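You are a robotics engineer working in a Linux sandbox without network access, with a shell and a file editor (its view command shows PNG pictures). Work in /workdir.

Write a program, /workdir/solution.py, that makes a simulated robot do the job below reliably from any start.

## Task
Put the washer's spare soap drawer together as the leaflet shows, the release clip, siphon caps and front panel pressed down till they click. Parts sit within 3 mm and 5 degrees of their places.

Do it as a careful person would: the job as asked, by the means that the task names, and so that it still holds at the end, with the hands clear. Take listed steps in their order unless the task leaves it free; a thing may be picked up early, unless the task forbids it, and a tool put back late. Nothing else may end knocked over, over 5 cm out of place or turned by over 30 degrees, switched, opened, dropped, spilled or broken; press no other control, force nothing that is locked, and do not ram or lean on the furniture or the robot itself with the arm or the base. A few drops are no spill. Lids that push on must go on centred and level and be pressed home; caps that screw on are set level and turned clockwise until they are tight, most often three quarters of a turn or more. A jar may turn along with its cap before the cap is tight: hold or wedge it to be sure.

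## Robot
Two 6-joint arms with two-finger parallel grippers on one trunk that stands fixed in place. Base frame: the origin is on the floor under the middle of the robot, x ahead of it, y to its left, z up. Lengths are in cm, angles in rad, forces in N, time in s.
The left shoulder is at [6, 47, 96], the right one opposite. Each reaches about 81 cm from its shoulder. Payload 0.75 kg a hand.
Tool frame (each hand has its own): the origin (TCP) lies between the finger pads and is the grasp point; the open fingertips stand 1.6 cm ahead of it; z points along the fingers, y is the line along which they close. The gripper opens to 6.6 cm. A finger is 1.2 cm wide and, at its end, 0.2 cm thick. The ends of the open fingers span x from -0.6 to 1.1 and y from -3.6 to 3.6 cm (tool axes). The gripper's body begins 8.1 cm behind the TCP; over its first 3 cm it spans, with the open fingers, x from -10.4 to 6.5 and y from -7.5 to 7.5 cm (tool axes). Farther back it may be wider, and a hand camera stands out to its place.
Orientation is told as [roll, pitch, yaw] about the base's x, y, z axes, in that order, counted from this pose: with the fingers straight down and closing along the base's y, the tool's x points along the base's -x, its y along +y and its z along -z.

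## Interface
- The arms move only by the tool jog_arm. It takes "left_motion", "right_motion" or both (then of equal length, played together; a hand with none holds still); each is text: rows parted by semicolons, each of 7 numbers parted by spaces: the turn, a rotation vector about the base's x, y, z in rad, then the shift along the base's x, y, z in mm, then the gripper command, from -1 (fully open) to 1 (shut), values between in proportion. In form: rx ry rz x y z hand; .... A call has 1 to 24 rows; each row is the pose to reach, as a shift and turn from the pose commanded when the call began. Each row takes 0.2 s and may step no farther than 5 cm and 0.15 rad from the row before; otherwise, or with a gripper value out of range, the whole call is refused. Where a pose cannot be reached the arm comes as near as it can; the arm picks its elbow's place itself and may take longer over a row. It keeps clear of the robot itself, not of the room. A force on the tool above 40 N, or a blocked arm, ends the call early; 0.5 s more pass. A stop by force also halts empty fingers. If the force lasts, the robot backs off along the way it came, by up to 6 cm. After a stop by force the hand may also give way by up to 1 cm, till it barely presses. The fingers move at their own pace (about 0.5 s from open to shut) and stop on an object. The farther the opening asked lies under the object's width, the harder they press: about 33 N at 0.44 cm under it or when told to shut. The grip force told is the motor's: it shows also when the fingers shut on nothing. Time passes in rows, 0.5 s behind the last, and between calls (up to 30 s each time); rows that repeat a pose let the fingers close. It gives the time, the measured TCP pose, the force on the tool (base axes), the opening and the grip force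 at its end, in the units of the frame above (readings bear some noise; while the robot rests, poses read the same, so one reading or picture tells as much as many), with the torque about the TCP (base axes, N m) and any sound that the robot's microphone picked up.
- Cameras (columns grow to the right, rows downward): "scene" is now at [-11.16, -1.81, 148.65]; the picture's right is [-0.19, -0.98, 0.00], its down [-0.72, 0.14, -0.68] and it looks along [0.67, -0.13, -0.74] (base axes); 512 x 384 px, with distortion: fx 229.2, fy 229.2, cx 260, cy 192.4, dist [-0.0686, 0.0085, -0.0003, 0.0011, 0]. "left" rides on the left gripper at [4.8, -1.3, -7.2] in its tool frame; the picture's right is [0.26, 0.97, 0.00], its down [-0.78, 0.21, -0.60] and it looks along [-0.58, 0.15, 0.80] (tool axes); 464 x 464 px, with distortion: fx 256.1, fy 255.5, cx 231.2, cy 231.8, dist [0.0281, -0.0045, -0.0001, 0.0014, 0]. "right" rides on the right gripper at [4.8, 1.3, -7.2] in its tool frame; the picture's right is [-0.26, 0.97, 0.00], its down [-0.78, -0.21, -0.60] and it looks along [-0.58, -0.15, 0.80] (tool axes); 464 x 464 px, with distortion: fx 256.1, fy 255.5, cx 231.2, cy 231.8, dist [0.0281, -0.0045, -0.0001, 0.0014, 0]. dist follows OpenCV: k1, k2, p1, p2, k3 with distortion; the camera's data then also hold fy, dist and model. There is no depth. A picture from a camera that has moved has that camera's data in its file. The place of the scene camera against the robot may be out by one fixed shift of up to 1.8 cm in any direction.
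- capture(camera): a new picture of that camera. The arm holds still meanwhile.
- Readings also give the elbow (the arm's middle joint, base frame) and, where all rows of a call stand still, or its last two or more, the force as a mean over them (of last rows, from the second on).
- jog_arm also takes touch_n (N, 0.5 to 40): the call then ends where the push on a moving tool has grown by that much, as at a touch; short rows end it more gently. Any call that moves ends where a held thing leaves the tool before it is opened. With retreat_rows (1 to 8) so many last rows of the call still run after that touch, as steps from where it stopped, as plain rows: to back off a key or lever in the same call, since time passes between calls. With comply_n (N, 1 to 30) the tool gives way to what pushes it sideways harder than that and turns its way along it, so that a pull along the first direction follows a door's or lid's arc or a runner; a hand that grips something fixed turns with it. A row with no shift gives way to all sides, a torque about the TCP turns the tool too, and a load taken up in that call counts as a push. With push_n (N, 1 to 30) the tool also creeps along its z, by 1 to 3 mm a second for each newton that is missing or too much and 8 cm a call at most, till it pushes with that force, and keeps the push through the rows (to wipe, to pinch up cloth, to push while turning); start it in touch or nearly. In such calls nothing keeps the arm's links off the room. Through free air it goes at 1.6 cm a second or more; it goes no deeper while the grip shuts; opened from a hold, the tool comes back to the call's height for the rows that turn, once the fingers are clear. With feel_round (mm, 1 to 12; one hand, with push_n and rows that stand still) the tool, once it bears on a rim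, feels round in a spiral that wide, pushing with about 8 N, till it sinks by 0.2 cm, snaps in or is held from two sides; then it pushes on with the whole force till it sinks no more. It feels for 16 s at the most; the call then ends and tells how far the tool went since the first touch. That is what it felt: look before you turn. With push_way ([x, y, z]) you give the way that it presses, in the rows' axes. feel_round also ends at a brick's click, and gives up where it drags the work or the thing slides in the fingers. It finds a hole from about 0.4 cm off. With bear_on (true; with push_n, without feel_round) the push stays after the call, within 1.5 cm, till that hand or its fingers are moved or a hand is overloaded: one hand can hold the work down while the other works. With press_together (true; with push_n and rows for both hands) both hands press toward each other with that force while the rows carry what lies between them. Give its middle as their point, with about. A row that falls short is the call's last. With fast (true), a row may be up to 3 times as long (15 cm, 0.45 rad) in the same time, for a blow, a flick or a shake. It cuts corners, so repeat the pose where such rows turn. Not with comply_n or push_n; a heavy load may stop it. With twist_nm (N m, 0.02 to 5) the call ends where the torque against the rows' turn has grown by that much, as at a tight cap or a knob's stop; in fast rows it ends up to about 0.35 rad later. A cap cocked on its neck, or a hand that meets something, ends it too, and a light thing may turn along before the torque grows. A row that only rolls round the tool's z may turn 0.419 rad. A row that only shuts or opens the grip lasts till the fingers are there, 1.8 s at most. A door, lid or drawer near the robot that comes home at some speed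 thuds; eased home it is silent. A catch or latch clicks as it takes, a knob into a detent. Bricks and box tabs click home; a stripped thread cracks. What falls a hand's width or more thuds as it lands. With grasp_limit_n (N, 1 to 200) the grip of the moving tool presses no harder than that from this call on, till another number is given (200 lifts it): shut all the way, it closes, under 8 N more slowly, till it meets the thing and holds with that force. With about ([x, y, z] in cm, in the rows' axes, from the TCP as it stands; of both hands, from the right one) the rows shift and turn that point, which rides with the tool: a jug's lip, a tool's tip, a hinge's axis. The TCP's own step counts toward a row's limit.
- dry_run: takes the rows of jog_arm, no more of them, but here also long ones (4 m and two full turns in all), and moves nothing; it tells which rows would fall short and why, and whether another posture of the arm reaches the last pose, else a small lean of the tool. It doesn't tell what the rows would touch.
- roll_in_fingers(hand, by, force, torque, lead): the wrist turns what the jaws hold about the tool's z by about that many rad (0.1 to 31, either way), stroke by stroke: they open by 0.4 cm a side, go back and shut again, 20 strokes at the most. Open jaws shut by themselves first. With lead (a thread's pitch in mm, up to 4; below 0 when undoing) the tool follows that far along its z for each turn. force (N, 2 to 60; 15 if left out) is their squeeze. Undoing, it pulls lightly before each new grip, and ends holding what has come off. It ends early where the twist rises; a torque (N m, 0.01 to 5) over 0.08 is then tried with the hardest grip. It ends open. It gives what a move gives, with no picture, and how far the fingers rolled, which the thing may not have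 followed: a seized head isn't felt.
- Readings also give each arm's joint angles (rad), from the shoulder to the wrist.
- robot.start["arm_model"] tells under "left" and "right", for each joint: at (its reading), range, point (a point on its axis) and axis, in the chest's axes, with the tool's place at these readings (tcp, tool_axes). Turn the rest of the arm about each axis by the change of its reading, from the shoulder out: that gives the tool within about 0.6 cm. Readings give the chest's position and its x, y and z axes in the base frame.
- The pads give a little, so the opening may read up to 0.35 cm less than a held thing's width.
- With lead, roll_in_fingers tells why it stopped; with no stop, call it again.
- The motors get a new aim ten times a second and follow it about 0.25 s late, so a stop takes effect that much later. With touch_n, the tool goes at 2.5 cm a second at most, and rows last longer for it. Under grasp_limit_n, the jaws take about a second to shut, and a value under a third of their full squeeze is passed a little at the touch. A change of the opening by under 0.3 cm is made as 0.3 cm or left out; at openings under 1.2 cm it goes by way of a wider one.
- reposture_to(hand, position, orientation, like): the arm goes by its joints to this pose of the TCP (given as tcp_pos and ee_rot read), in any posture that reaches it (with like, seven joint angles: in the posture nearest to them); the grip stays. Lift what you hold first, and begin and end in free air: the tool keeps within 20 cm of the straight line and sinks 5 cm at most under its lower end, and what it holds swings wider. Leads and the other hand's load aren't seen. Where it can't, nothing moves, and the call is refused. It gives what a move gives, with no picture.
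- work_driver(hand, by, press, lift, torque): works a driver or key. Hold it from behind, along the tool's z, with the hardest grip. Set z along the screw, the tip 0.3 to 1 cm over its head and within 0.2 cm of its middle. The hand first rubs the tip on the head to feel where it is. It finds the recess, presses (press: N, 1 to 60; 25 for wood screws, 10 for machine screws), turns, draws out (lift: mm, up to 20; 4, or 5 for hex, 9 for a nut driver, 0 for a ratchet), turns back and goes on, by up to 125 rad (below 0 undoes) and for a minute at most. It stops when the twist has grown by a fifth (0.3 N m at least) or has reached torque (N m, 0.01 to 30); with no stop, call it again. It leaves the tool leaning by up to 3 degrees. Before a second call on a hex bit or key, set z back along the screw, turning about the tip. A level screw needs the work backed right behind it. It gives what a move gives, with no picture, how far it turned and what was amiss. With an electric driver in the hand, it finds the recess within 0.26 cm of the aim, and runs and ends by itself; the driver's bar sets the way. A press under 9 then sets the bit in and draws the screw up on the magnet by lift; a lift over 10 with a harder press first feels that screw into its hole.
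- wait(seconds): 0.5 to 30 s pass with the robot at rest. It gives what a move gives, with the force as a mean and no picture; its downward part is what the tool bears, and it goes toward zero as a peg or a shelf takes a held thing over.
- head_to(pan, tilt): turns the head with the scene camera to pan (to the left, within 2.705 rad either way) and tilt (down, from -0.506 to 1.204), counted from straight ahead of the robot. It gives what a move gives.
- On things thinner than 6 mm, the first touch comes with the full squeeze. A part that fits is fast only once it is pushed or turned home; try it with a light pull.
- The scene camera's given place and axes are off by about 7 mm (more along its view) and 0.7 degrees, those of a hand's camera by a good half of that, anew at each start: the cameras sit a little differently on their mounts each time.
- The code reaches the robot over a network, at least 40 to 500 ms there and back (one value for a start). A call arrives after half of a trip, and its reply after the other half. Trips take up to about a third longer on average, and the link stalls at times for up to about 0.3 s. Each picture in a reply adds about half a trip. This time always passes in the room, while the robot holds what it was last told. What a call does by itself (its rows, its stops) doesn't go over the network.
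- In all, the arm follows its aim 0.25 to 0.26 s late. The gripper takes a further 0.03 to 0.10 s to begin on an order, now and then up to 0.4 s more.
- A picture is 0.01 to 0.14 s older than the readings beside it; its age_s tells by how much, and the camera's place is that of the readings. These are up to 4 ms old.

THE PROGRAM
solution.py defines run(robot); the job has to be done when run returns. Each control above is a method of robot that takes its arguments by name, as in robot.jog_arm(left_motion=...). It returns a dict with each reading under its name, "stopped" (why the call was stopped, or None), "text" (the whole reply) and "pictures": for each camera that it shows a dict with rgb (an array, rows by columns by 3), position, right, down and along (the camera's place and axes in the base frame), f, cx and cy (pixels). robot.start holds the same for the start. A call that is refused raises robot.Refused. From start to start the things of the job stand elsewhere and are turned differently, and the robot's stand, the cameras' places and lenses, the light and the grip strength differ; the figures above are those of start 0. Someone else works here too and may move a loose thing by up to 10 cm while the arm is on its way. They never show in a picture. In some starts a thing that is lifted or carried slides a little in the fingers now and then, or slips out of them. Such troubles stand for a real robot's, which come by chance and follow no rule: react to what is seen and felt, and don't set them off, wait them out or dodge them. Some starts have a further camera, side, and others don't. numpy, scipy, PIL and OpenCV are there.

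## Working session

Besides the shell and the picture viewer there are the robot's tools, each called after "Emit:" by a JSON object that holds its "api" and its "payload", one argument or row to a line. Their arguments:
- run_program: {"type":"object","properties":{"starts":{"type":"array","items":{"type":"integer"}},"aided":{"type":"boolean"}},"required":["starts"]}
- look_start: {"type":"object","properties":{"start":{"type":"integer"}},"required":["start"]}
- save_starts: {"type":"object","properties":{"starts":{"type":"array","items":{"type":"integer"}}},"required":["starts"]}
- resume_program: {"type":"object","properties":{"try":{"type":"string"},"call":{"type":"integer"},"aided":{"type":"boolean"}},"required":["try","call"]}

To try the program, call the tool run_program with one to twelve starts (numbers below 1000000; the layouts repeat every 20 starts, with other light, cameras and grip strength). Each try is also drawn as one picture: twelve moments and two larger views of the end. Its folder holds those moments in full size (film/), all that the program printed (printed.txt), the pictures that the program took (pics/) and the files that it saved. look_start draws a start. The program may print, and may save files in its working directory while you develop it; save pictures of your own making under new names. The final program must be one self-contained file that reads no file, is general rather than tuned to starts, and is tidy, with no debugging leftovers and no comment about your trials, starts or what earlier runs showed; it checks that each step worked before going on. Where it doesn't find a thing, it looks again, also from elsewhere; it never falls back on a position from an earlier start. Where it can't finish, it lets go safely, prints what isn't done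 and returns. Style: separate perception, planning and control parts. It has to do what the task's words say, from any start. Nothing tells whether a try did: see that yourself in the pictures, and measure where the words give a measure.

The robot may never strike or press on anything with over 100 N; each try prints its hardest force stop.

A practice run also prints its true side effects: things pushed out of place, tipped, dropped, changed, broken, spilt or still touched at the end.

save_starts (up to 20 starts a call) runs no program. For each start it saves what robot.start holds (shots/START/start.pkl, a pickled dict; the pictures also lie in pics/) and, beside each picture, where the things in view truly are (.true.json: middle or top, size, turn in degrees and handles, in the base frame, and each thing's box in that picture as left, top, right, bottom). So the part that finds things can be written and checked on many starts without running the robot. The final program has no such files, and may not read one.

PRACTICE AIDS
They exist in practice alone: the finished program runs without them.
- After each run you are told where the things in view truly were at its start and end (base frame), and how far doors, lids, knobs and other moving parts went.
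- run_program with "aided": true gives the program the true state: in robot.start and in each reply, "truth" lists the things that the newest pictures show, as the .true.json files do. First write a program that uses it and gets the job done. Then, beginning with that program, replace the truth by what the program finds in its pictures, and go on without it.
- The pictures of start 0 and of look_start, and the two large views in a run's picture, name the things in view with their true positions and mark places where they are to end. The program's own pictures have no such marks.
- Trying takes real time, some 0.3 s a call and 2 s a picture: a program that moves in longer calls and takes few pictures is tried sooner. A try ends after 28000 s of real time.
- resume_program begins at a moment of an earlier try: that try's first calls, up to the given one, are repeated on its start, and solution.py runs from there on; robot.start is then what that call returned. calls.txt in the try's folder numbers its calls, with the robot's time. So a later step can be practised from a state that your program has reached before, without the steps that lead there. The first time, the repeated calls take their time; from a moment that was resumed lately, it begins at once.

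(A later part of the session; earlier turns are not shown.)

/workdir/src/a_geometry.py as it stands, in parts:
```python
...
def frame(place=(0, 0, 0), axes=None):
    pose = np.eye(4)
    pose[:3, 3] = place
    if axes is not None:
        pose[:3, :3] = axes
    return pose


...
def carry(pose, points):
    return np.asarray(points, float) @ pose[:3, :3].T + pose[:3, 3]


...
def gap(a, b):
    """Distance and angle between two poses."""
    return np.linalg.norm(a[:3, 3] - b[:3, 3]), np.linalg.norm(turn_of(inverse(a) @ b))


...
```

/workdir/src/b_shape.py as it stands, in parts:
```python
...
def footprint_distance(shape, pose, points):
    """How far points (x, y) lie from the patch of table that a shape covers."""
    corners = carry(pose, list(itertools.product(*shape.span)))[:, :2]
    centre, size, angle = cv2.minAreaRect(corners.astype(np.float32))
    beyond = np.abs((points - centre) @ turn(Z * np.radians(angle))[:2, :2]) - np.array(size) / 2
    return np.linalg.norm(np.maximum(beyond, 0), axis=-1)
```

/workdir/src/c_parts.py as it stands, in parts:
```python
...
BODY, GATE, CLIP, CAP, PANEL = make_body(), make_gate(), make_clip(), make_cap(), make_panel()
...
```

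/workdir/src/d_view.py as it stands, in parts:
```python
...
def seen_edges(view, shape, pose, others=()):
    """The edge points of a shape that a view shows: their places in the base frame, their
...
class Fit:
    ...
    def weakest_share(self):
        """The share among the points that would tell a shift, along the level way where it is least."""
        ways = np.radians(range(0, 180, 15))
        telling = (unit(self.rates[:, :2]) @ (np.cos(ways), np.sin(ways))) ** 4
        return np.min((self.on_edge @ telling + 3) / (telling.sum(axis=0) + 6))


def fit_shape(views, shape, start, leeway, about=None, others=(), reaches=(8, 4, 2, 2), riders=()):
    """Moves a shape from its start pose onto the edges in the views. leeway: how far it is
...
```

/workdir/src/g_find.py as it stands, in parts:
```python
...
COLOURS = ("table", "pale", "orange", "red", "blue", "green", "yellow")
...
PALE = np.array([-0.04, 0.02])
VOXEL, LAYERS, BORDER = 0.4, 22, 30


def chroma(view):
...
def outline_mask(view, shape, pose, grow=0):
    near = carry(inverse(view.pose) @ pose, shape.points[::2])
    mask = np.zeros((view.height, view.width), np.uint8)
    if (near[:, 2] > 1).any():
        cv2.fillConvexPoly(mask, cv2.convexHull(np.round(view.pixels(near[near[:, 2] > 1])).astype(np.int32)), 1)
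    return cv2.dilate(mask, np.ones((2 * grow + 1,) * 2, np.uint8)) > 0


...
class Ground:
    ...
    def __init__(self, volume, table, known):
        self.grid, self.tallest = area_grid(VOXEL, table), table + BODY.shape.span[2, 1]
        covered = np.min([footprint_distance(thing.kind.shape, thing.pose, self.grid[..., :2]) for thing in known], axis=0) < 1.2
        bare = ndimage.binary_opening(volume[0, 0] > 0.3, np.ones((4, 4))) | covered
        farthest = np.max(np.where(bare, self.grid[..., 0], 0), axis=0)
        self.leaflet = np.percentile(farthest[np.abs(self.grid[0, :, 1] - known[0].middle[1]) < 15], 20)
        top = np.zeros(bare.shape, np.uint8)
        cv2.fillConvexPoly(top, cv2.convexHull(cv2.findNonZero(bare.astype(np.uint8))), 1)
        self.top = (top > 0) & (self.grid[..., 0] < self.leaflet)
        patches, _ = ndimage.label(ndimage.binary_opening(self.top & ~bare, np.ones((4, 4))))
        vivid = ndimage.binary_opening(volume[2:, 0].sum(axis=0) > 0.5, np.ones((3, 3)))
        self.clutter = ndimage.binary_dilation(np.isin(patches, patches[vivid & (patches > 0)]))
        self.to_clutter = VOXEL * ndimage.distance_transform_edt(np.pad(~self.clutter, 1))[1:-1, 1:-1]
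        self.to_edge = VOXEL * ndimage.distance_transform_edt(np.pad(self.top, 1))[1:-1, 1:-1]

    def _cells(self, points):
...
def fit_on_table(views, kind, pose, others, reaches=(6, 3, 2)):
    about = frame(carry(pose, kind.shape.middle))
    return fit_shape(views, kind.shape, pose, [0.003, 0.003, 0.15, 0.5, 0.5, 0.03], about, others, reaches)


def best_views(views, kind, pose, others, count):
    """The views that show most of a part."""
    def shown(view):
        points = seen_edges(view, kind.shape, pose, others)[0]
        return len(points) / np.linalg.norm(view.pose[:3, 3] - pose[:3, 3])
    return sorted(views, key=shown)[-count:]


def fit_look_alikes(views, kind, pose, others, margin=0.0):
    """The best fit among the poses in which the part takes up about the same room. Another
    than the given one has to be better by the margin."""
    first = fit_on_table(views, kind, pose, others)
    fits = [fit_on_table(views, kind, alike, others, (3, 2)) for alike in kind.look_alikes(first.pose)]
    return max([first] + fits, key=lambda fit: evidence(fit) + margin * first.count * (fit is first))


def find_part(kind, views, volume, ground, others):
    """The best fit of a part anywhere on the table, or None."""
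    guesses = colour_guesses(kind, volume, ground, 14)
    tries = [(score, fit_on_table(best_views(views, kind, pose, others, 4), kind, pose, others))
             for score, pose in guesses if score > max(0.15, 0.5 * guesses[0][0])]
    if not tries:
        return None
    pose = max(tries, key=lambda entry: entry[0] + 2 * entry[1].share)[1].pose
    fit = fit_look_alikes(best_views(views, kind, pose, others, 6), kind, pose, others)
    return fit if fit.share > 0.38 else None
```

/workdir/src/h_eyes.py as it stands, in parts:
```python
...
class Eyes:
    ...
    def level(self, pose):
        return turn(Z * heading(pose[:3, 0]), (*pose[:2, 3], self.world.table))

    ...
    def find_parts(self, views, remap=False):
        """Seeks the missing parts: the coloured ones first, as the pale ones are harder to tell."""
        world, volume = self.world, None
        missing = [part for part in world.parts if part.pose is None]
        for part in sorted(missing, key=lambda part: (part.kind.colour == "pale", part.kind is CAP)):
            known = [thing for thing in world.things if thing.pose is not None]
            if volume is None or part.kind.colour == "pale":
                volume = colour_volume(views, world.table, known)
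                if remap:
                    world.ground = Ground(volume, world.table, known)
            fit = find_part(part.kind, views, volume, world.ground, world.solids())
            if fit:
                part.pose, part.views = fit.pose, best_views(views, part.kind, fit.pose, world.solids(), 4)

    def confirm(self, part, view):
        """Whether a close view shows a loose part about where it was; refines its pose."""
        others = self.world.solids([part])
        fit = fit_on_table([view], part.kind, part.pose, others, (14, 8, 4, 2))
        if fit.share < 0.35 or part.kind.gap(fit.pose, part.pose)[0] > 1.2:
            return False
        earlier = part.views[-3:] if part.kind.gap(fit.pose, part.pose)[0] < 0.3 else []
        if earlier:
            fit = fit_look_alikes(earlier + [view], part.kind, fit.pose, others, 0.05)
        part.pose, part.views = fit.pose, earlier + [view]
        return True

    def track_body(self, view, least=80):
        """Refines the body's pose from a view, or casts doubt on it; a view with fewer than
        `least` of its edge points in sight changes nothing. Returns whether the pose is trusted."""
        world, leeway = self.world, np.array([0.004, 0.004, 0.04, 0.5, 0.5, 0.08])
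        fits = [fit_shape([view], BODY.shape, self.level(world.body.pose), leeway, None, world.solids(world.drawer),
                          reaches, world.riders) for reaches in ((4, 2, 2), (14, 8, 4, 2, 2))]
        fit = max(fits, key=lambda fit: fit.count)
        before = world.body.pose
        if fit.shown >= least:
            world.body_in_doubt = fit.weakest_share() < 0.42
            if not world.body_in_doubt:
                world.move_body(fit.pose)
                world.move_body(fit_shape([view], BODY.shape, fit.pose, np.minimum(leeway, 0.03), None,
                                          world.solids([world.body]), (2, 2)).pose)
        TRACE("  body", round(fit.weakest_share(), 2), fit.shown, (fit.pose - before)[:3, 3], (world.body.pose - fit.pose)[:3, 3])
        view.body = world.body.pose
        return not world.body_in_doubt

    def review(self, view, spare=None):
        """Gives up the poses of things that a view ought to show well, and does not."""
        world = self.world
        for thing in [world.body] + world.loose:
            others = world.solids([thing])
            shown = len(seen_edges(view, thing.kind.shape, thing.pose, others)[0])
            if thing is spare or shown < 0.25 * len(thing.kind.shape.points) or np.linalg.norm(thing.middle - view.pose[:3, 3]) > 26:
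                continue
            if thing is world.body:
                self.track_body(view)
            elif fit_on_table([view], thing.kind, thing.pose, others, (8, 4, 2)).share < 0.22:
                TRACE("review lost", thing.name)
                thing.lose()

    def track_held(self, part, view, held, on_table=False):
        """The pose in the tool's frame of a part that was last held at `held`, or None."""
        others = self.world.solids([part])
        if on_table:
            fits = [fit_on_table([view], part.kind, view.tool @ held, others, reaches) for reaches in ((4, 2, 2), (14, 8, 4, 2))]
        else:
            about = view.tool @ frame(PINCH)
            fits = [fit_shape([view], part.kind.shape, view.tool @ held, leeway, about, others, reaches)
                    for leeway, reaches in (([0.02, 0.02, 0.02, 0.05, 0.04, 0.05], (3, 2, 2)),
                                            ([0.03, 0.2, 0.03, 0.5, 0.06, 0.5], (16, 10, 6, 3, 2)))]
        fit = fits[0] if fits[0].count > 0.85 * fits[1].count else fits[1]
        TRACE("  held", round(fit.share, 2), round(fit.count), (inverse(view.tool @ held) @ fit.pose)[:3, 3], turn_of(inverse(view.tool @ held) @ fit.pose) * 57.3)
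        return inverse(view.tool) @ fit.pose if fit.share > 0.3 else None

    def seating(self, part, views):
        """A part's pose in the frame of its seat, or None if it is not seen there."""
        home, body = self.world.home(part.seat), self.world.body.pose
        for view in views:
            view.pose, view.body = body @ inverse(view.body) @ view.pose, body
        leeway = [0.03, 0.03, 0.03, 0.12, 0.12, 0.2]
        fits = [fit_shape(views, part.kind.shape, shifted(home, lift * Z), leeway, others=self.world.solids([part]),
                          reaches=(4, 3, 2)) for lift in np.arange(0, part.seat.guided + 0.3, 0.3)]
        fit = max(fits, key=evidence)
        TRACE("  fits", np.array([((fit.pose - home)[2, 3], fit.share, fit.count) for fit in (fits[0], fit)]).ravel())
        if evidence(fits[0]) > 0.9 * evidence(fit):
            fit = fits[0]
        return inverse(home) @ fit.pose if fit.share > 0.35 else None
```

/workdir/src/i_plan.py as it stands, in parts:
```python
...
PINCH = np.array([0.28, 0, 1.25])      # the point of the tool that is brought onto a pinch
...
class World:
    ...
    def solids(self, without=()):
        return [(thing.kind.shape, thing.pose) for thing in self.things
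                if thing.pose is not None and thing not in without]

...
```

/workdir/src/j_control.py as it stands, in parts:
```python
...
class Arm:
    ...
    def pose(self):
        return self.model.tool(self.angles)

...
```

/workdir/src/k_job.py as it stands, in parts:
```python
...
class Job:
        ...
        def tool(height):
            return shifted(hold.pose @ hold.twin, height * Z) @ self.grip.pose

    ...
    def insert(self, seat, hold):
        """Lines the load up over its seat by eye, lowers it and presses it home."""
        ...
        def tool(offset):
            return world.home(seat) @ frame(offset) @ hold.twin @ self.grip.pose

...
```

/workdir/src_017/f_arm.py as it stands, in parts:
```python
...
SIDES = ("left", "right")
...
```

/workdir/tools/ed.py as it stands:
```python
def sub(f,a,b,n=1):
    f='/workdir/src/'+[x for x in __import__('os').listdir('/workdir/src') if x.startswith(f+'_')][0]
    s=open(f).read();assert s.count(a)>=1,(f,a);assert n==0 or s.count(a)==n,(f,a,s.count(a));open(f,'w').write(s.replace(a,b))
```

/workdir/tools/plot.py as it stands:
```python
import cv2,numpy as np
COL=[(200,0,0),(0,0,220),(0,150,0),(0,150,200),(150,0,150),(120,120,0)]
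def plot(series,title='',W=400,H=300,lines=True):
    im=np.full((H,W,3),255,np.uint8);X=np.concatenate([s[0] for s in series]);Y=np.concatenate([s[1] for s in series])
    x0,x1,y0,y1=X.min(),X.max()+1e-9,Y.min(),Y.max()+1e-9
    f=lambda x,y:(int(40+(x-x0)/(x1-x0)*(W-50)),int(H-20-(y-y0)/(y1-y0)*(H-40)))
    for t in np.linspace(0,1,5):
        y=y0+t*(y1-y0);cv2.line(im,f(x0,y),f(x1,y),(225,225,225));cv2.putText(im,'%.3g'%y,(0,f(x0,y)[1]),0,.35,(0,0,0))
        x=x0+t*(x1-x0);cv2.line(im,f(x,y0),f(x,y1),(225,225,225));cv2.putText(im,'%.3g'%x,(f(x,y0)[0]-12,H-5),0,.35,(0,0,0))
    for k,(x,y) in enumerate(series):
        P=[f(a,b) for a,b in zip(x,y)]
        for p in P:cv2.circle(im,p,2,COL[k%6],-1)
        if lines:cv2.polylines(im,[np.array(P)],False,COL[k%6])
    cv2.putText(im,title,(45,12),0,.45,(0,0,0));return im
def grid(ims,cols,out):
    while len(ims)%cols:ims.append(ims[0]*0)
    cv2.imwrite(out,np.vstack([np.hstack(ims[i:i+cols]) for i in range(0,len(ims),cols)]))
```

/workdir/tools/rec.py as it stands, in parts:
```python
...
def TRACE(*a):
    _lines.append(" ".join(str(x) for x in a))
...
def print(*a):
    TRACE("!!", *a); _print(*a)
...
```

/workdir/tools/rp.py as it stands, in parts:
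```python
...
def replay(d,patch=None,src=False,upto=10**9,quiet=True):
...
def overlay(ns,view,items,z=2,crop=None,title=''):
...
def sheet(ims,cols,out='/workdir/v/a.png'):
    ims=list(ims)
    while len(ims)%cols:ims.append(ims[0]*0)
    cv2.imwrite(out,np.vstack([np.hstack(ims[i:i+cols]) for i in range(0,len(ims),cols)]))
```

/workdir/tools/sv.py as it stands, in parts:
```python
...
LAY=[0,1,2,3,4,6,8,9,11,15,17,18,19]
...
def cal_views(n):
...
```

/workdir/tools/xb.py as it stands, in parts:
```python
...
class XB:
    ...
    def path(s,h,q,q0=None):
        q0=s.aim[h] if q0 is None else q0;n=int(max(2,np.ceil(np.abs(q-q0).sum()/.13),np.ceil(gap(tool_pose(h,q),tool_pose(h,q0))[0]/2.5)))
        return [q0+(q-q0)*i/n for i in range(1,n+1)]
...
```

View /workdir/v/a.png

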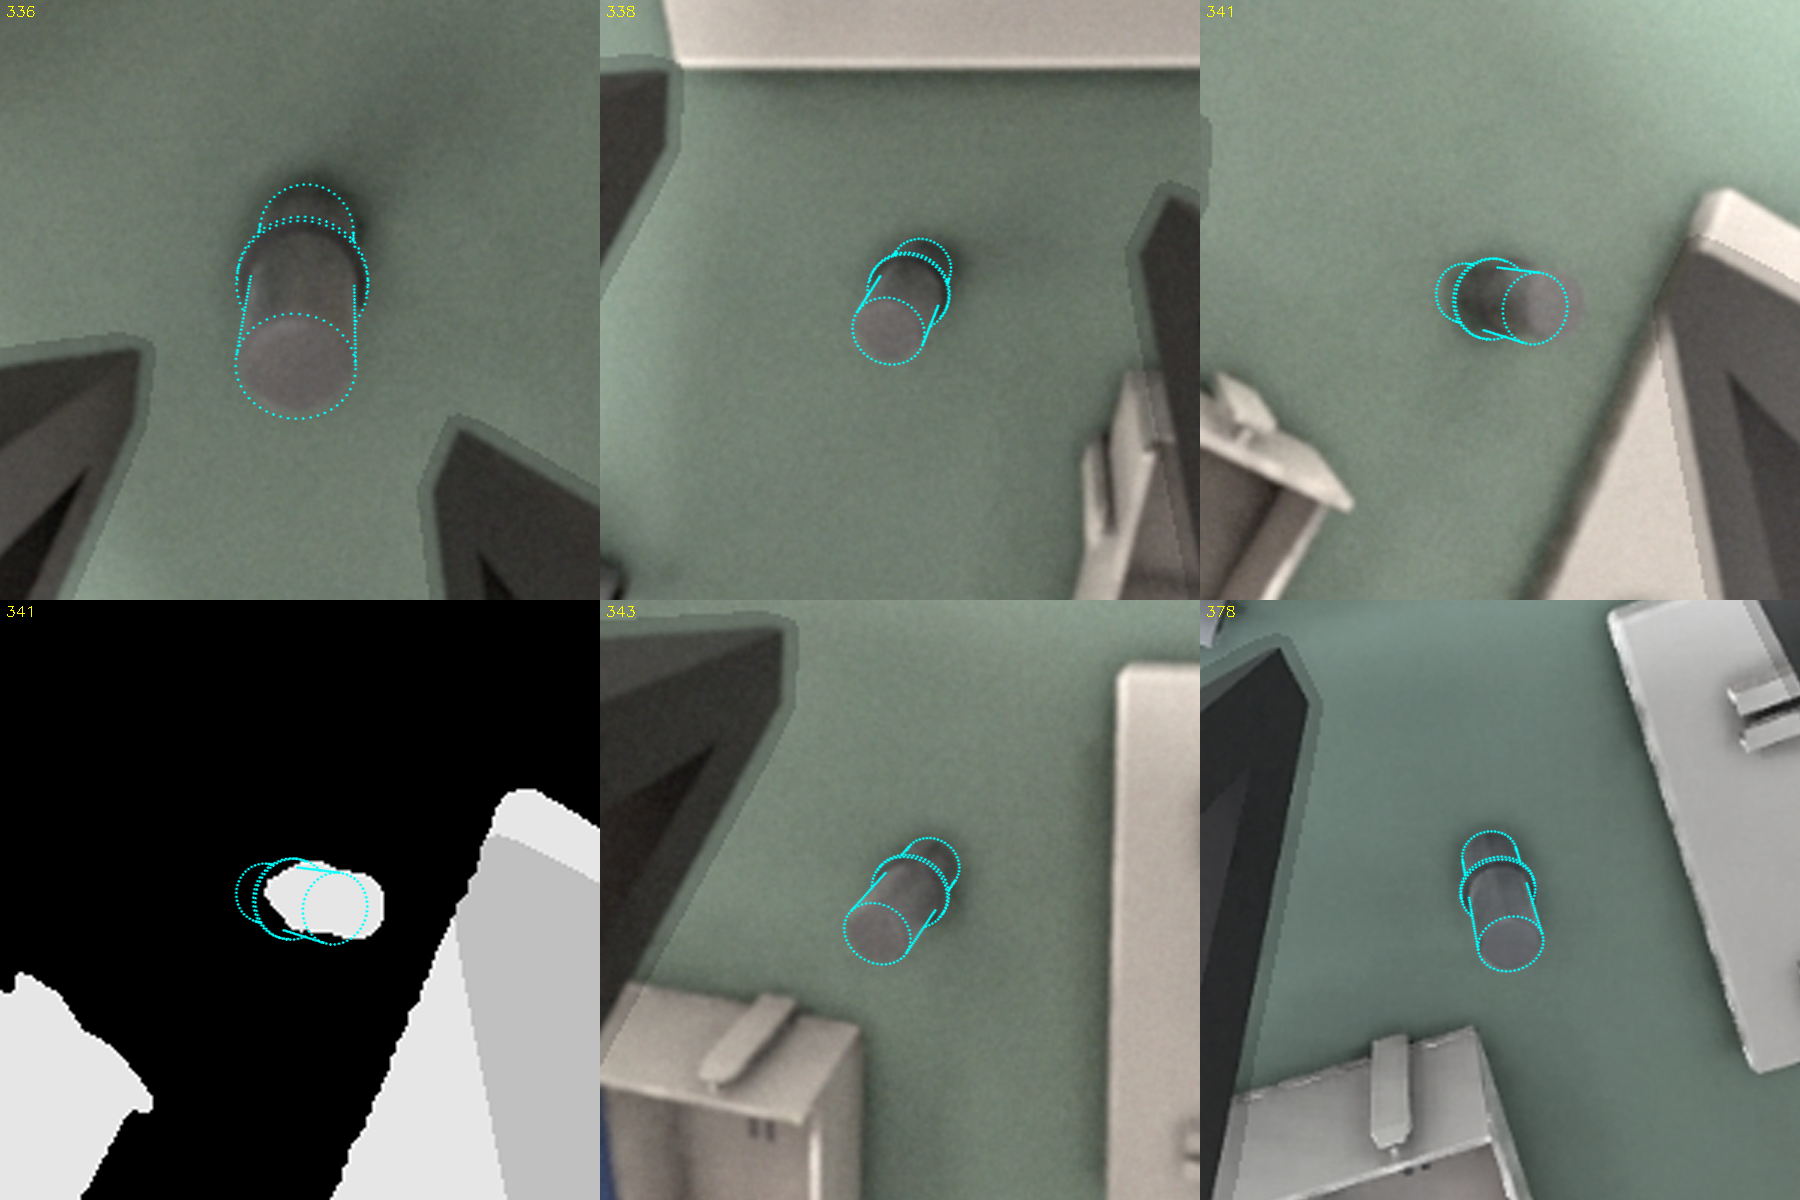

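```bash
cd /workdir && cat tools/sv.py tools/dev.py | cut -c1-200; ls runs | tr '\n' ' '
```

```text
exec(open('/workdir/tools/dev.py').read())
import time
KEY={'drawer body':'body','detergent gate':'gate','release clip':'clip','softener insert':'softener','bleach insert':'bleach','siphon cap':'siphon','front panel':'panel'}
def true_pose(t,kind):
    R=turn(Z*np.radians(t['yaw']))@turn(X*np.radians(t['tilt'])) if kind is not CAP else turn(Z*np.radians(t['yaw']))@turn(Y*np.radians(t['tilt']))@turn(Z*QUARTER)
    return shifted(kind.laid(R),(*t['centre'][:2],74))
def true_things(n):
    D={(t['name'],tuple(t['centre'])):t for f in sorted(glob.glob(f'/workdir/shots/{n}/pics/*.true.json')) for t in json.load(open(f))['things']};T=list(D.values())
    w=World()
    for th in w.things:
        t=[t for t in T if KEY[th.name] in t['name']][0];T.remove(t);th.pose=true_pose(t,th.kind)
    return w
LAY=[0,1,2,3,4,6,8,9,11,15,17,18,19]
def survey_views(n):
    R=load(glob.glob(f'/workdir/runs/01[23]_start{n}/rec.pkl')[0]);S=R[0][2]
    pics={h:[o['pictures'][h] for nm,k,o in R if nm=='capture' and k['camera']==h] for h in SIDES};V=[];M={}
    for h in SIDES:
        f=find_mount([View(p) for p in pics[h][:4]],GIVEN_MOUNT[h]);M[h]=ArmModel(h,f.pose)
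        off=np.array(S['pictures'][h]['position'])-(read_pose(h,S)@GIVEN_MOUNT[h])[:3,3]
        for p in pics[h]:
            v=View(p);v.side=h;v.angles=joint_angles(h,shifted(v.pose,-off)@inverse(GIVEN_MOUNT[h]));v.pose=M[h].camera(v.angles);v.blocked=finger_mask(v,f.pose,6.6);V.append(v)
    return V,M
def cal_views(n):
    R=load(glob.glob(f'/workdir/runs/01[23]_start{n}/rec.pkl')[0]);vs,ms,tb,B=load(f'/tmp/cal{n}.pkl');V=[]
    for o,(h,q,T) in zip([o for nm,k,o in R if nm=='capture'],vs):
        v=View(o['pictures'][h]);v.side=h;v.angles=q;v.pose=T;v.blocked=finger_mask(v,ms[h][0],6.6);V.append(v)
    w=true_things(n);G=B@inverse(w.body.pose)
    for t in w.things:t.pose=G@t.pose
    w.table=tb
    return V,w,{h:ArmModel(h,*ms[h]) for h in ms}
import sys,glob,pickle,json,os
sys.path.insert(0,'/workdir/tools')
exec(''.join(open(f).read() for f in sorted(glob.glob('/workdir/src/*.py'))))
TRACE=SAY=lambda *a:None
np.set_printoptions(precision=2,suppress=True,linewidth=200)
def load(f):return pickle.load(open(f if f.startswith('/') else '/workdir/'+f,'rb'))
def overlay(view,items,z=2,crop=None,title='',gain=True):
    im=view.rgb[:,:,::-1].copy();im[view.blocked]*=0.7
    if gain:im=np.clip((im/np.percentile(im,99))**0.8*230,0,255)
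    im=cv2.resize(im.astype(np.uint8),None,fx=z,fy=z,interpolation=cv2.INTER_CUBIC);allp=[]
    for k,(sh,T) in enumerate(items):
        px=seen_edges(view,sh,T,[o for j,o in enumerate(items) if j!=k])[1];allp.append(px)
        for u,v in px:cv2.circle(im,(int(((u+.5)*z-.5)*16),int(((v+.5)*z-.5)*16)),12,[(0,0,255),(0,255,255),(255,0,255),(255,255,0)][k%4],-1,cv2.LINE_AA,4)
    if crop:
        c=np.array(crop[1:]) if len(crop)>1 else (allp[0].min(0)+allp[0].max(0))/2 if len(allp[0]) else np.array([232,232])
        im=cv2.getRectSubPix(im,(int(crop[0]*z),)*2,tuple(np.round(c*z)-.5))
    cv2.putText(im,title,(5,16),0,.5,(0,255,255),1);return im
from plot import plot,grid
def gauss_newton(f,x,n,groups,size=6,iters=8,scale=.6,nprior=0):
    "x: n shared params, then blocks; groups: block index of each residual (-1 none)"
    x=np.array(x,float)
    for it in range(iters):
        r=f(x);J=np.zeros((len(r),len(x)));m=np.flatnonzero(groups>=0)
        for j in range(n):
            y=x.copy();y[j]+=1e-5;J[:,j]=(f(y)-r)/1e-5
        for j in range(size):
            y=x.copy();y[n+j::size]+=1e-6;J[m,n+groups[m]*size+j]=((f(y)-r)/1e-6)[m]
        w=1/(1+(r/scale)**2);w[:nprior]=1;H=J.T*w@J+1e-6*np.eye(len(x));x-=np.linalg.solve(H,J.T@(w*r))
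    return x,f(x),np.sqrt(np.diag(np.linalg.inv(H)))*.5
002_start1 003_start0 004_start0 005_start0 006_start0 007_start0 007_start2 008_start0 008_start12 008_start5 009_start3 009_start7 010_start3 010_start7 011_start3 012_start0 012_start1 013_start11 013_start15 013_start17 013_start18 013_start19 013_start2 013_start3 013_start4 013_start6 013_start8 013_start9 014_start3 015_start3 016_start8 017_start16 017_start3 017_start5 018_start21 018_start28 018_start35 019_start41 019_start48 019_start55 
```

```bash
cd /workdir && ls /tmp/cal*.pkl | tr '\n' ' '; cat > /tmp/t17.py <<'E'
exec(open('/workdir/tools/sv.py').read())
for n in LAY:
    V,w,M=cal_views(n)
    for h in SIDES:
        vs=[v for v in V if v.side==h]
        noise=np.median([np.median(np.linalg.norm(v.slopes[0][~v.blocked],axis=-1)) for v in vs])
        lev=np.median([np.median(v.rgb.mean(2)[~v.blocked]) for v in vs])
        F=[fit_shape([v],BODY.shape,w.body.pose,[.01,.01,.04,.5,.5,.2],None,w.solids([w.body]),(8,4,2,2)) for v in vs]
        F=[f for f in F if f.shown>500]
        # blur: ratio of gradient at two scales on strong edges
        r=[]
        for v in vs:
            g=v.rgb.mean(2);m=lambda s:np.hypot(*np.gradient(cv2.GaussianBlur(g,(0,0),s)))
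            a,b=m(.6),m(2.);k=(a>np.percentile(a,99))
            r.append(np.median(a[k]/b[k]))
        caps=[]
        for p in w.parts:
            if p.kind is CAP:
                for v in best_views(vs,CAP,p.pose,w.solids([p]),2):
                    f=fit_on_table([v],CAP,p.pose,w.solids([p]))
                    if f.shown>100:caps.append(f.share)
        print(n,h[0],'noise %.2f lev %.0f sharp %.2f'%(noise,lev,np.median(r)),'body',np.round(np.median([f.share for f in F]),2),np.round(np.median([f.weakest_share() for f in F]),2),'caps',np.array(caps),flush=True)
E
OMP_NUM_THREADS=1 timeout 550 python3 /tmp/t17.py
```

```text
/tmp/cal.pkl /tmp/cal0.pkl /tmp/cal1.pkl /tmp/cal11.pkl /tmp/cal15.pkl /tmp/cal17.pkl /tmp/cal18.pkl /tmp/cal19.pkl /tmp/cal2.pkl /tmp/cal3.pkl /tmp/cal4.pkl /tmp/cal6.pkl /tmp/cal8.pkl /tmp/cal9.pkl 0 l noise 0.42 lev 76 sharp 2.17 body 0.78 0.71 caps [0.53 0.54 0.51 0.39]
0 r noise 0.51 lev 89 sharp 2.65 body 0.8 0.76 caps [0.63 0.63 0.65 0.54]
1 l noise 0.32 lev 84 sharp 2.19 body 0.79 0.68 caps [0.47 0.49 0.54 0.49]
1 r noise 0.46 lev 80 sharp 1.99 body 0.69 0.61 caps [0.56 0.59 0.45 0.57]
2 l noise 0.42 lev 91 sharp 1.96 body 0.74 0.59 caps [0.47 0.52 0.45 0.55]
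2 r noise 0.53 lev 100 sharp 2.25 body 0.76 0.69 caps [0.48 0.59 0.48 0.52]
3 l noise 0.34 lev 82 sharp 2.72 body 0.81 0.77 caps [0.6  0.56 0.5  0.6 ]
3 r noise 0.37 lev 90 sharp 2.17 body 0.8 0.74 caps [0.51 0.48 0.74]
4 l noise 0.51 lev 78 sharp 2.48 body 0.8 0.71 caps [0.56 0.46 0.49]
4 r noise 0.34 lev 92 sharp 2.24 body 0.72 0.67 caps [0.58 0.52 0.52 0.59]
6 l noise 0.35 lev 72 sharp 2.36 body 0.76 0.71 caps [0.54 0.51 0.54 0.62]
6 r noise 0.40 lev 76 sharp 2.12 body 0.74 0.7 caps [0.53 0.59]
8 l noise 0.52 lev 70 sharp 2.10 body 0.72 0.67 caps [0.51 0.48 0.49 0.54]
8 r noise 0.42 lev 81 sharp 2.23 body 0.74 0.7 caps [0.53 0.5  0.64 0.65]
9 l noise 0.35 lev 82 sharp 2.47 body 0.8 0.77 caps [0.63 0.68 0.57 0.63]
9 r noise 0.42 lev 98 sharp 2.29 body 0.82 0.79 caps [0.67 0.63 0.66 0.64]
11 l noise 0.39 lev 92 sharp 1.84 body 0.75 0.65 caps [0.41 0.52 0.53]
11 r noise 0.37 lev 104 sharp 2.46 body 0.74 0.63 caps [0.46 0.58 0.5  0.63]
15 l noise 0.49 lev 77 sharp 2.32 body 0.8 0.77 caps [0.6  0.5  0.61 0.65]
15 r noise 0.53 lev 91 sharp 2.29 body 0.81 0.72 caps [0.51 0.54 0.68 0.6 ]
17 l noise 0.36 lev 82 sharp 2.41 body 0.79 0.74 caps [0.58 0.57 0.64]
17 r noise 0.36 lev 83 sharp 2.44 body 0.8 0.77 caps [0.56 0.48 0.58 0.53]
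18 l noise 0.33 lev 94 sharp 2.18 body 0.72 0.66 caps [0.59 0.51 0.67 0.51]
18 r noise 0.31 lev 96 sharp 2.38 body 0.76 0.72 caps [0.65 0.58 0.6  0.63]
19 l noise 0.67 lev 58 sharp 2.29 body 0.77 0.67 caps [0.6  0.73 0.56 0.58]
19 r noise 0.41 lev 86 sharp 2.05 body 0.75 0.7 caps [0.61 0.48 0.49 0.58]
```

```bash
cd /workdir && for r in runs/01[89]*; do echo $r $(grep "^  body" $r/trace.txt | awk '$3>=80{print $2}' | sort -n | head -12 | tr '\n' ' ') '| held' $(grep "^  held" $r/trace.txt | awk '{print $2}' | sort -n | head -6 | tr '\n' ' ') '| seat' $(grep "^  fits" $r/trace.txt | tr -d '[]' | awk '{print $3}' | sort -n | head -4 | tr '\n' ' '); done
```

```text
runs/018_start21 0.15 0.4 0.4 0.44 0.45 0.46 0.47 0.49 0.5 0.52 0.52 0.52 | held 0.39 0.49 0.61 0.61 0.61 0.62 | seat
runs/018_start28 0.25 0.36 0.51 0.58 0.62 0.63 0.65 0.66 0.68 0.69 0.7 0.72 | held 0.51 0.53 0.53 0.61 0.62 0.63 | seat
runs/018_start35 0.19 0.33 0.48 0.52 0.54 0.55 0.55 0.56 0.58 0.59 0.6 0.61 | held 0.39 0.44 0.45 0.47 0.48 0.5 | seat
runs/019_start41 0.44 0.44 0.45 0.45 0.45 0.45 0.47 0.47 0.48 0.48 0.48 0.49 | held 0.34 0.36 0.38 0.4 0.46 0.49 | seat 0.35 0.5 0.53 0.54
runs/019_start48 0.7 0.71 0.72 0.72 0.72 0.73 | held 0.5 0.56 0.62 0.63 0.64 0.65 | seat 0.67
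runs/019_start55 0.5 0.54 0.56 0.58 0.58 0.6 0.61 0.65 0.66 0.66 0.66 0.66 | held 0.36 0.42 0.42 0.44 0.47 0.58 | seat 0.48 0.64 0.72 0.74
```

```bash
cd /workdir && for r in runs/018*; do echo $r; grep -n -A3 "^  body" $r/trace.txt | awk '/  body/ && $3<0.43 && $4>=80 {print; c=2; next} c>0 {print; c--}' | cut -c1-140; done; grep -n "held 0.3" runs/019*/trace.txt runs/018*/trace.txt | cut -c1-150
```

```text
runs/018_start21
321:  body 0.4 430 [-0.03 -0.05  0.04] [ 0.03  0.05 -0.04]
322-!! softener insert: the drawer's body is no longer there
323-# 362 pic
354:  body 0.4 340 [0.   0.   0.01] [-0.   -0.   -0.01]
355-body search True [53.89 15.18 73.73]
356-# 396 pic
360:  body 0.15 98 [ 1.17 -0.1  -0.01] [-1.17  0.1   0.01]
361-body search True [53.89 15.18 73.73]
362-!! softener insert: the drawer's body is not to be seen
runs/018_start28
268:  body 0.25 233 [-0.11 -0.37 -0.17] [0.11 0.37 0.17]
269-!! softener's siphon cap: the drawer's body is no longer there
270-# 303 pic
271:  body 0.36 496 [-0.01 -0.08  0.12] [ 0.01  0.08 -0.12]
272-body search True [45.57  7.64 73.79]
273-# 305 pic
runs/018_start35
291:  body 0.33 799 [-0.   -0.    0.02] [ 0.    0.   -0.02]
292-body search True [50.42 23.47 73.73]
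293-# 313 pic
294:  body 0.19 489 [-0.06 -0.27 -0.05] [0.06 0.27 0.05]
295-body search True [50.42 23.47 73.73]
296-# 315 pic
runs/019_start41/trace.txt:190:  held 0.34 120 [-0.22 -0.05 -0.94] [-1.25 11.41 -1.06]
runs/019_start41/trace.txt:195:  held 0.38 139 [ 0.04  0.1  -0.35] [0.9  2.23 0.05]
runs/019_start41/trace.txt:355:  held 0.36 46 [ 0.01  0.07 -0.  ] [-0.03  0.02 -0.05]
runs/019_start55/trace.txt:96:  held 0.36 85 [-0.07  0.03  0.03] [ 0.12  1.74 -1.26]
runs/018_start21/trace.txt:85:  held 0.39 111 [ 0.07 -0.05  0.02] [-0.12  0.04 -1.09]
runs/018_start35/trace.txt:192:  held 0.39 34 [ 0.07 -0.04 -0.01] [ 0.05 -0.03  0.64]
```

```bash
cd /workdir && cat > /tmp/t18.py <<'E'
import sys;sys.path.insert(0,'/workdir/tools')
from rp import *
rng=np.random.default_rng(0);out=[]
def patch(ns):
    E=ns['Eyes'];t0=E.track_body
    def tb(s,view,least=80):
        r=t0(s,view,least);w=s.world;B=w.body.pose;lee=np.array([0.004,0.004,0.04,0.5,0.5,0.08])
        for k in range(8):
            a=rng.uniform(0,6.3);d=rng.uniform(1,8) if k<6 else rng.uniform(1,4);yaw=rng.uniform(-.3,.3)
            if k>=6:a=ns['heading'](B[:3,0])+np.pi/2*rng.integers(4)+rng.normal()*.05;yaw=rng.normal()*.02
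            P=s.level(ns['shifted'](B,(d*np.cos(a),d*np.sin(a),0))@ns['turn']((0,0,yaw)))
            fits=[ns['fit_shape']([view],ns['BODY'].shape,P,lee,None,w.solids(w.drawer),re,w.riders) for re in ((4,2,2),(14,8,4,2,2))]
            f=max(fits,key=lambda f:f.count)
            if f.shown>=80 and ns['gap'](f.pose,B)[0]>.3:out.append((k>=6,f.weakest_share(),f.share,ns['gap'](f.pose,P)[0],f.shown,ns['fake'].i))
        return r
    E.track_body=tb
ns=replay(sys.argv[1],patch)
o=np.array(out)
for s in (0,1):
    a=o[o[:,0]==s];print(len(a),np.percentile(a[:,1],[50,90,99]));print(a[np.argsort(-a[:,1])[:6],1:])
E
export OMP_NUM_THREADS=1; (timeout 570 python3 /tmp/t18.py 019_start41 > /tmp/o1 & timeout 570 python3 /tmp/t18.py 019_start55 > /tmp/o2; wait; cat /tmp/o1 /tmp/o2)
```

```text
251 [0.07 0.13 0.21]
[[   0.36    0.44    0.95  108.    280.  ]
 [   0.23    0.25    0.82  884.    579.  ]
 [   0.21    0.36    1.2   687.    171.  ]
 [   0.21    0.26    1.57 1434.     75.  ]
 [   0.2     0.22    0.58  498.    547.  ]
 [   0.2     0.23    0.56  465.    280.  ]]
85 [0.11 0.2  0.39]
[[   0.39    0.42    0.49  128.    459.  ]
 [   0.39    0.42    0.32  127.    459.  ]
 [   0.28    0.32    0.28  361.    547.  ]
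 [   0.26    0.28    0.89  710.    113.  ]
 [   0.24    0.26    0.71 1281.    585.  ]
 [   0.23    0.34    0.42  620.    556.  ]]
129 [0.07 0.14 0.33]
[[  0.35   0.4    0.7  264.   112.  ]
 [  0.33   0.46   0.35 148.   112.  ]
 [  0.31   0.57   0.13 132.   109.  ]
 [  0.2    0.25   0.87 734.   219.  ]
 [  0.18   0.23   0.82 506.    59.  ]
 [  0.16   0.18   1.09 473.   213.  ]]
40 [0.08 0.19 0.22]
[[  0.23   0.27   0.59 421.   176.  ]
 [  0.21   0.37   0.27 163.   116.  ]
 [  0.2    0.49   0.69 533.   155.  ]
 [  0.19   0.35   0.5  574.   205.  ]
 [  0.19   0.27   0.62 381.   109.  ]
 [  0.13   0.41   0.47 539.    79.  ]]
```

```bash
cd /workdir && cp -r src src_019 && cat tools/ed.py && cat > /tmp/e1.py <<'E'
import sys;sys.path.insert(0,'/workdir/tools')
from ed import sub
# --- ground map
sub('g','''        self.clutter = ndimage.binary_dilation(np.isin(patches, patches[vivid & (patches > 0)]))
        self.to_clutter = VOXEL * ndimage.distance_transform_edt(np.pad(~self.clutter, 1))[1:-1, 1:-1]
        self.to_edge = VOXEL * ndimage.distance_transform_edt(np.pad(self.top, 1))[1:-1, 1:-1]
''','''        self._set_clutter(ndimage.binary_dilation(np.isin(patches, patches[vivid & (patches > 0)])))
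        self.to_edge = VOXEL * ndimage.distance_transform_edt(np.pad(self.top, 1))[1:-1, 1:-1]

    def _set_clutter(self, clutter):
        self.clutter = clutter
        self.to_clutter = VOXEL * ndimage.distance_transform_edt(np.pad(~clutter, 1))[1:-1, 1:-1]

    def explain(self, shape, pose):
        """Strikes out the clutter that turns out to be a part of the kit."""
        under = footprint_distance(shape, pose, self.grid[..., :2]) < 1.2
        patches, _ = ndimage.label(self.clutter)
        small = [patch for patch in np.unique(patches[under]) if np.mean(under[patches == patch]) > 0.3]
        self._set_clutter(self.clutter & ~under & ~np.isin(patches, small))
''')
sub('h','''                part.pose, part.views = fit.pose, best_views(views, part.kind, fit.pose, world.solids(), 4)
''','''                part.pose, part.views = fit.pose, best_views(views, part.kind, fit.pose, world.solids(), 4)
                world.ground.explain(part.kind.shape, part.pose)
''')
# --- colour evidence
sub('g','''def best_views(''','''def colour_match(view, kind, pose, others):
    """From 0 to 1: how well a part's outline is filled with its colour, and has others round it."""
    free = ~np.any([view.blocked] + [outline_mask(view, *other, 2) for other in others], axis=0)
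    inside, wider = (outline_mask(view, kind.shape, pose, grow) for grow in (0, 7))
    own = view.labels == COLOURS.index(kind.colour)
    filled, spilt = ((own[zone & free].sum() + 20 * guess) / ((zone & free).sum() + 20)
                     for zone, guess in ((inside, 0.5), (wider & ~inside, 0)))
    return filled * (1 - spilt)


def merit(views, kind, fit, others):
    """How sure a fit is, by edges and by colour; above SURE it is believed."""
    return fit.share + 0.3 * np.mean([colour_match(view, kind, fit.pose, others) for view in views])


def best_views(''')
sub('g','''VOXEL, LAYERS, BORDER = 0.4, 22, 30
''','''VOXEL, LAYERS, BORDER = 0.4, 22, 30
SURE = 0.45
''')
sub('g','''    fit = fit_look_alikes(best_views(views, kind, pose, others, 6), kind, pose, others)
    return fit if fit.share > 0.38 else None''','''    views = best_views(views, kind, pose, others, 6)
    fit = fit_look_alikes(views, kind, pose, others)
    TRACE("  found", kind.colour, round(fit.share, 2), round(merit(views[-3:], kind, fit, others), 2), carry(fit.pose, kind.shape.middle))
    return fit if merit(views[-3:], kind, fit, others) > SURE + 0.03 else None''')
sub('h','''    def confirm(self, part, view):
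        """Whether a close view shows a loose part about where it was; refines its pose."""
        others = self.world.solids([part])
        fit = fit_on_table([view], part.kind, part.pose, others, (14, 8, 4, 2))
        if fit.share < 0.35 or part.kind.gap(fit.pose, part.pose)[0] > 1.2:
            return False
''','''    def refit(self, part, view, pose):
        """The merit and the fit of a part that should stand on the table about at a pose."""
        others = self.world.solids([part])
        fits = [fit_on_table([view], part.kind, pose, others, reaches) for reaches in ((4, 2, 2), (14, 8, 4, 2))]
        return max(((merit([view], part.kind, fit, others), fit) for fit in fits), key=lambda entry: entry[0])

    def confirm(self, part, view):
        """Whether a close view shows a loose part about where it was; refines its pose."""
        sureness, fit = self.refit(part, view, part.pose)
        TRACE("  confirm", round(fit.share, 2), round(sureness, 2), fit.shown, carry(fit.pose - part.pose, part.kind.shape.middle))
        if sureness < SURE or part.kind.gap(fit.pose, part.pose)[0] > 1.2:
            return False
''')
sub('h','''            fit = fit_look_alikes(earlier + [view], part.kind, fit.pose, others, 0.05)''','''            fit = fit_look_alikes(earlier + [view], part.kind, fit.pose, self.world.solids([part]), 0.05)''')
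sub('h','''            others = world.solids([thing])
            shown = len(seen_edges(view, thing.kind.shape, thing.pose, others)[0])''','''            shown = len(seen_edges(view, thing.kind.shape, thing.pose, world.solids([thing]))[0])''')
sub('h','''            elif fit_on_table([view], thing.kind, thing.pose, others, (8, 4, 2)).share < 0.22:''','''            elif self.refit(thing, view, thing.pose)[0] < 0.7 * SURE:''')
sub('h','''        others = self.world.solids([part])
        if on_table:
            fits = [fit_on_table([view], part.kind, view.tool @ held, others, reaches) for reaches in ((4, 2, 2), (14, 8, 4, 2))]
        else:
            about = view.tool @ frame(PINCH)
            fits = [fit_shape([view], part.kind.shape, view.tool @ held, leeway, about, others, reaches)
                    for leeway, reaches in (([0.02, 0.02, 0.02, 0.05, 0.04, 0.05], (3, 2, 2)),
                                            ([0.03, 0.2, 0.03, 0.5, 0.06, 0.5], (16, 10, 6, 3, 2)))]
''','''        others = self.world.solids([part])
        if on_table:
            fits = [fit_on_table([view], part.kind, view.tool @ held, others, reaches) for reaches in ((4, 2, 2), (14, 8, 4, 2))]
        else:
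            about = view.tool @ frame(PINCH)
            fits = [fit_shape([view], part.kind.shape, view.tool @ held, leeway, about, others, reaches)
                    for leeway, reaches in (([0.02, 0.02, 0.02, 0.05, 0.04, 0.05], (3, 2, 2)),
                                            ([0.03, 0.2, 0.03, 0.5, 0.06, 0.5], (16, 10, 6, 3, 2)))]
''')
sub('h','if fit.share > 0.3 else None\n\n    def seating','if fit.share > 0.25 else None\n\n    def seating')
sub('h','if fit.share > 0.35 else None','if fit.share > 0.28 else None')
# --- body
sub('h','''            world.body_in_doubt = fit.weakest_share() < 0.42
''','''            world.body_in_doubt = fit.weakest_share() < (0.3 if gap(fit.pose, world.body.pose)[0] < 0.25 else 0.4)
''')
sub('h','fit.pose, np.minimum(leeway, 0.03), None,','fit.pose, [0.002, 0.002, 0.001, 0.02, 0.02, 0.02], None,')
E
python3 /tmp/e1.py; grep -n "held" runs/019_start41/trace.txt | sed -n '12,26p'; sed -n '170,215p' runs/019_start41/trace.txt | grep -v "^    \["
```

```text
def sub(f,a,b,n=1):
    f='/workdir/src/'+[x for x in __import__('os').listdir('/workdir/src') if x.startswith(f+'_')][0]
    s=open(f).read();assert s.count(a)>=1,(f,a);assert n==0 or s.count(a)==n,(f,a,s.count(a));open(f,'w').write(s.replace(a,b))
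150:  held 0.74 261 [ 0.02  0.01 -0.06] [ 0.02 -0.04 -0.11]
152:  held 0.73 256 [ 0.01  0.02 -0.02] [ 0.21 -0.06  0.16]
157:  held 0.74 262 [-0.01  0.    0.  ] [ 0.11  0.18 -0.01]
168:  held 0.67 237 [-0.   -0.01  0.01] [-0.08  0.02  0.03]
188:  held 0.57 155 [ 0.08 -0.15 -0.01] [-0.06 -0.28 -0.06]
190:  held 0.34 120 [-0.22 -0.05 -0.94] [-1.25 11.41 -1.06]
195:  held 0.38 139 [ 0.04  0.1  -0.35] [0.9  2.23 0.05]
200:  held 0.4 145 [0.01 0.   0.01] [ 0.03 -0.57 -0.1 ]
211:  held 0.53 136 [ 0.15 -0.14 -0.12] [-1.23 -7.25 -2.19]
217:  held 0.51 194 [ 0.08 -0.01 -0.02] [-0.18 -0.3   0.95]
222:  held 0.51 194 [ 0.02  0.03 -0.04] [0.46 0.11 0.4 ]
231:  held 0.65 179 [-0.44  0.    0.18] [0.29 1.32 1.17]
237:  held 0.53 195 [ 0.02  0.04 -0.02] [ 0.63 -0.07  0.47]
248:  held 0.71 172 [-0.05 -0.03  0.02] [-0.47  0.35 -0.32]
269:  held 0.68 68 [-0.02 -0.   -0.12] [-0.09 -1.16  0.  ]
  miss [-0.07  0.07  0.27] [0.73 0.79 0.05]
  clicked False drop 0.25
# 204 pic
  body 0.57 1017 [ 0.09 -0.02 -0.02] [-0. -0.  0.]
  fits [ -0.02   0.8  317.51  -0.02   0.8  317.51]
  seating softener insert [ 0.03  0.08 -0.02] 0.5
bleach insert [('l', 30, 0.3), ('l', 30, 0.3)] t 432.0
# 207 pic
   settle 1 0.8
  grasp [-0.1  -0.04 -0.07] opening 0.2 0.3
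# 217 pic
  held 0.57 155 [ 0.08 -0.15 -0.01] [-0.06 -0.28 -0.06]
# 220 pic
  held 0.34 120 [-0.22 -0.05 -0.94] [-1.25 11.41 -1.06]
  body 0.58 277 [0.04 0.04 0.1 ] [-0.01  0.01 -0.01]
  miss [-0.3  -0.11  5.11] [-1.08 11.75 -0.76]
   settle 7 0.5
# 228 pic
  held 0.38 139 [ 0.04  0.1  -0.35] [0.9  2.23 0.05]
  body 0.54 235 [0.03 0.   0.01] [-0.01  0.   -0.01]
  miss [0.03 0.08 3.93] [1.14 2.44 0.2 ]
   settle 2 0.8
# 231 pic
  held 0.4 145 [0.01 0.   0.01] [ 0.03 -0.57 -0.1 ]
  body 0.55 234 [ 0.   -0.01 -0.  ] [-0.01  0.   -0.01]
  miss [0.02 0.01 4.4 ] [-0.09 -0.45 -0.14]
# 240 pic
  held 0.53 136 [ 0.15 -0.14 -0.12] [-1.23 -7.25 -2.19]
  body 0.66 270 [ 0.03  0.02 -0.06] [-0.02  0.   -0.01]
  miss [ 0.33 -0.11  1.54] [-1.57 -8.4  -2.26]
  blocked
   settle 2 0.3
```

```bash
cd /workdir && cat > /tmp/t19.py <<'E'
import sys;sys.path.insert(0,'/workdir/tools')
from rp import *
ims=[];S={}
def patch(ns):
    E=ns['Eyes'];t0=E.track_held
    def th(s,part,view,held,on_table=False):
        r=t0(s,part,view,held,on_table);i=ns['fake'].i
        if i in (217,220,228,231,240,254):
            T=[(t['centre'],t['tilt'],t['yaw']) for t in ns['fake'].log[i][2]['truth'] if 'bleach' in t['name']]
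            P=view.tool@r
            print(i,T,ns['carry'](P,part.kind.shape.middle),np.degrees(np.arccos(P[2,2])))
            ims.append(overlay(ns,view,[(part.kind.shape,P)],z=2,crop=(280,232,210),title=str(i)))
        return r
    E.track_held=th
ns=replay('019_start41',patch,upto=256)
sheet(ims,3)
E
OMP_NUM_THREADS=1 timeout 550 python3 /tmp/t19.py
```

```text
217 [([34.2, -12.6, 75.9], 0, -84.0)] [ 34.67 -12.7   75.8 ] 0.104192715026472
220 [([58.8, 8.0, 81.8], 2, -8.0)] [59.43  7.79 81.92] 11.751749647096906
228 [([58.7, 8.1, 80.8], 10, -7.0)] [59.46  7.89 80.78] 2.4237170486214032
231 [([58.6, 8.0, 81.2], 12, -7.0)] [59.34  7.86 81.23] 0.6929800807846119
240 [([58.7, 8.0, 78.5], 12, -8.0)] [59.4   7.81 78.29] 8.806664411709965
254 [([58.4, 8.2, 81.3], 4, -6.0)] [59.15  8.   81.08] 0.189840873276075
replay: End('end at 256')
```

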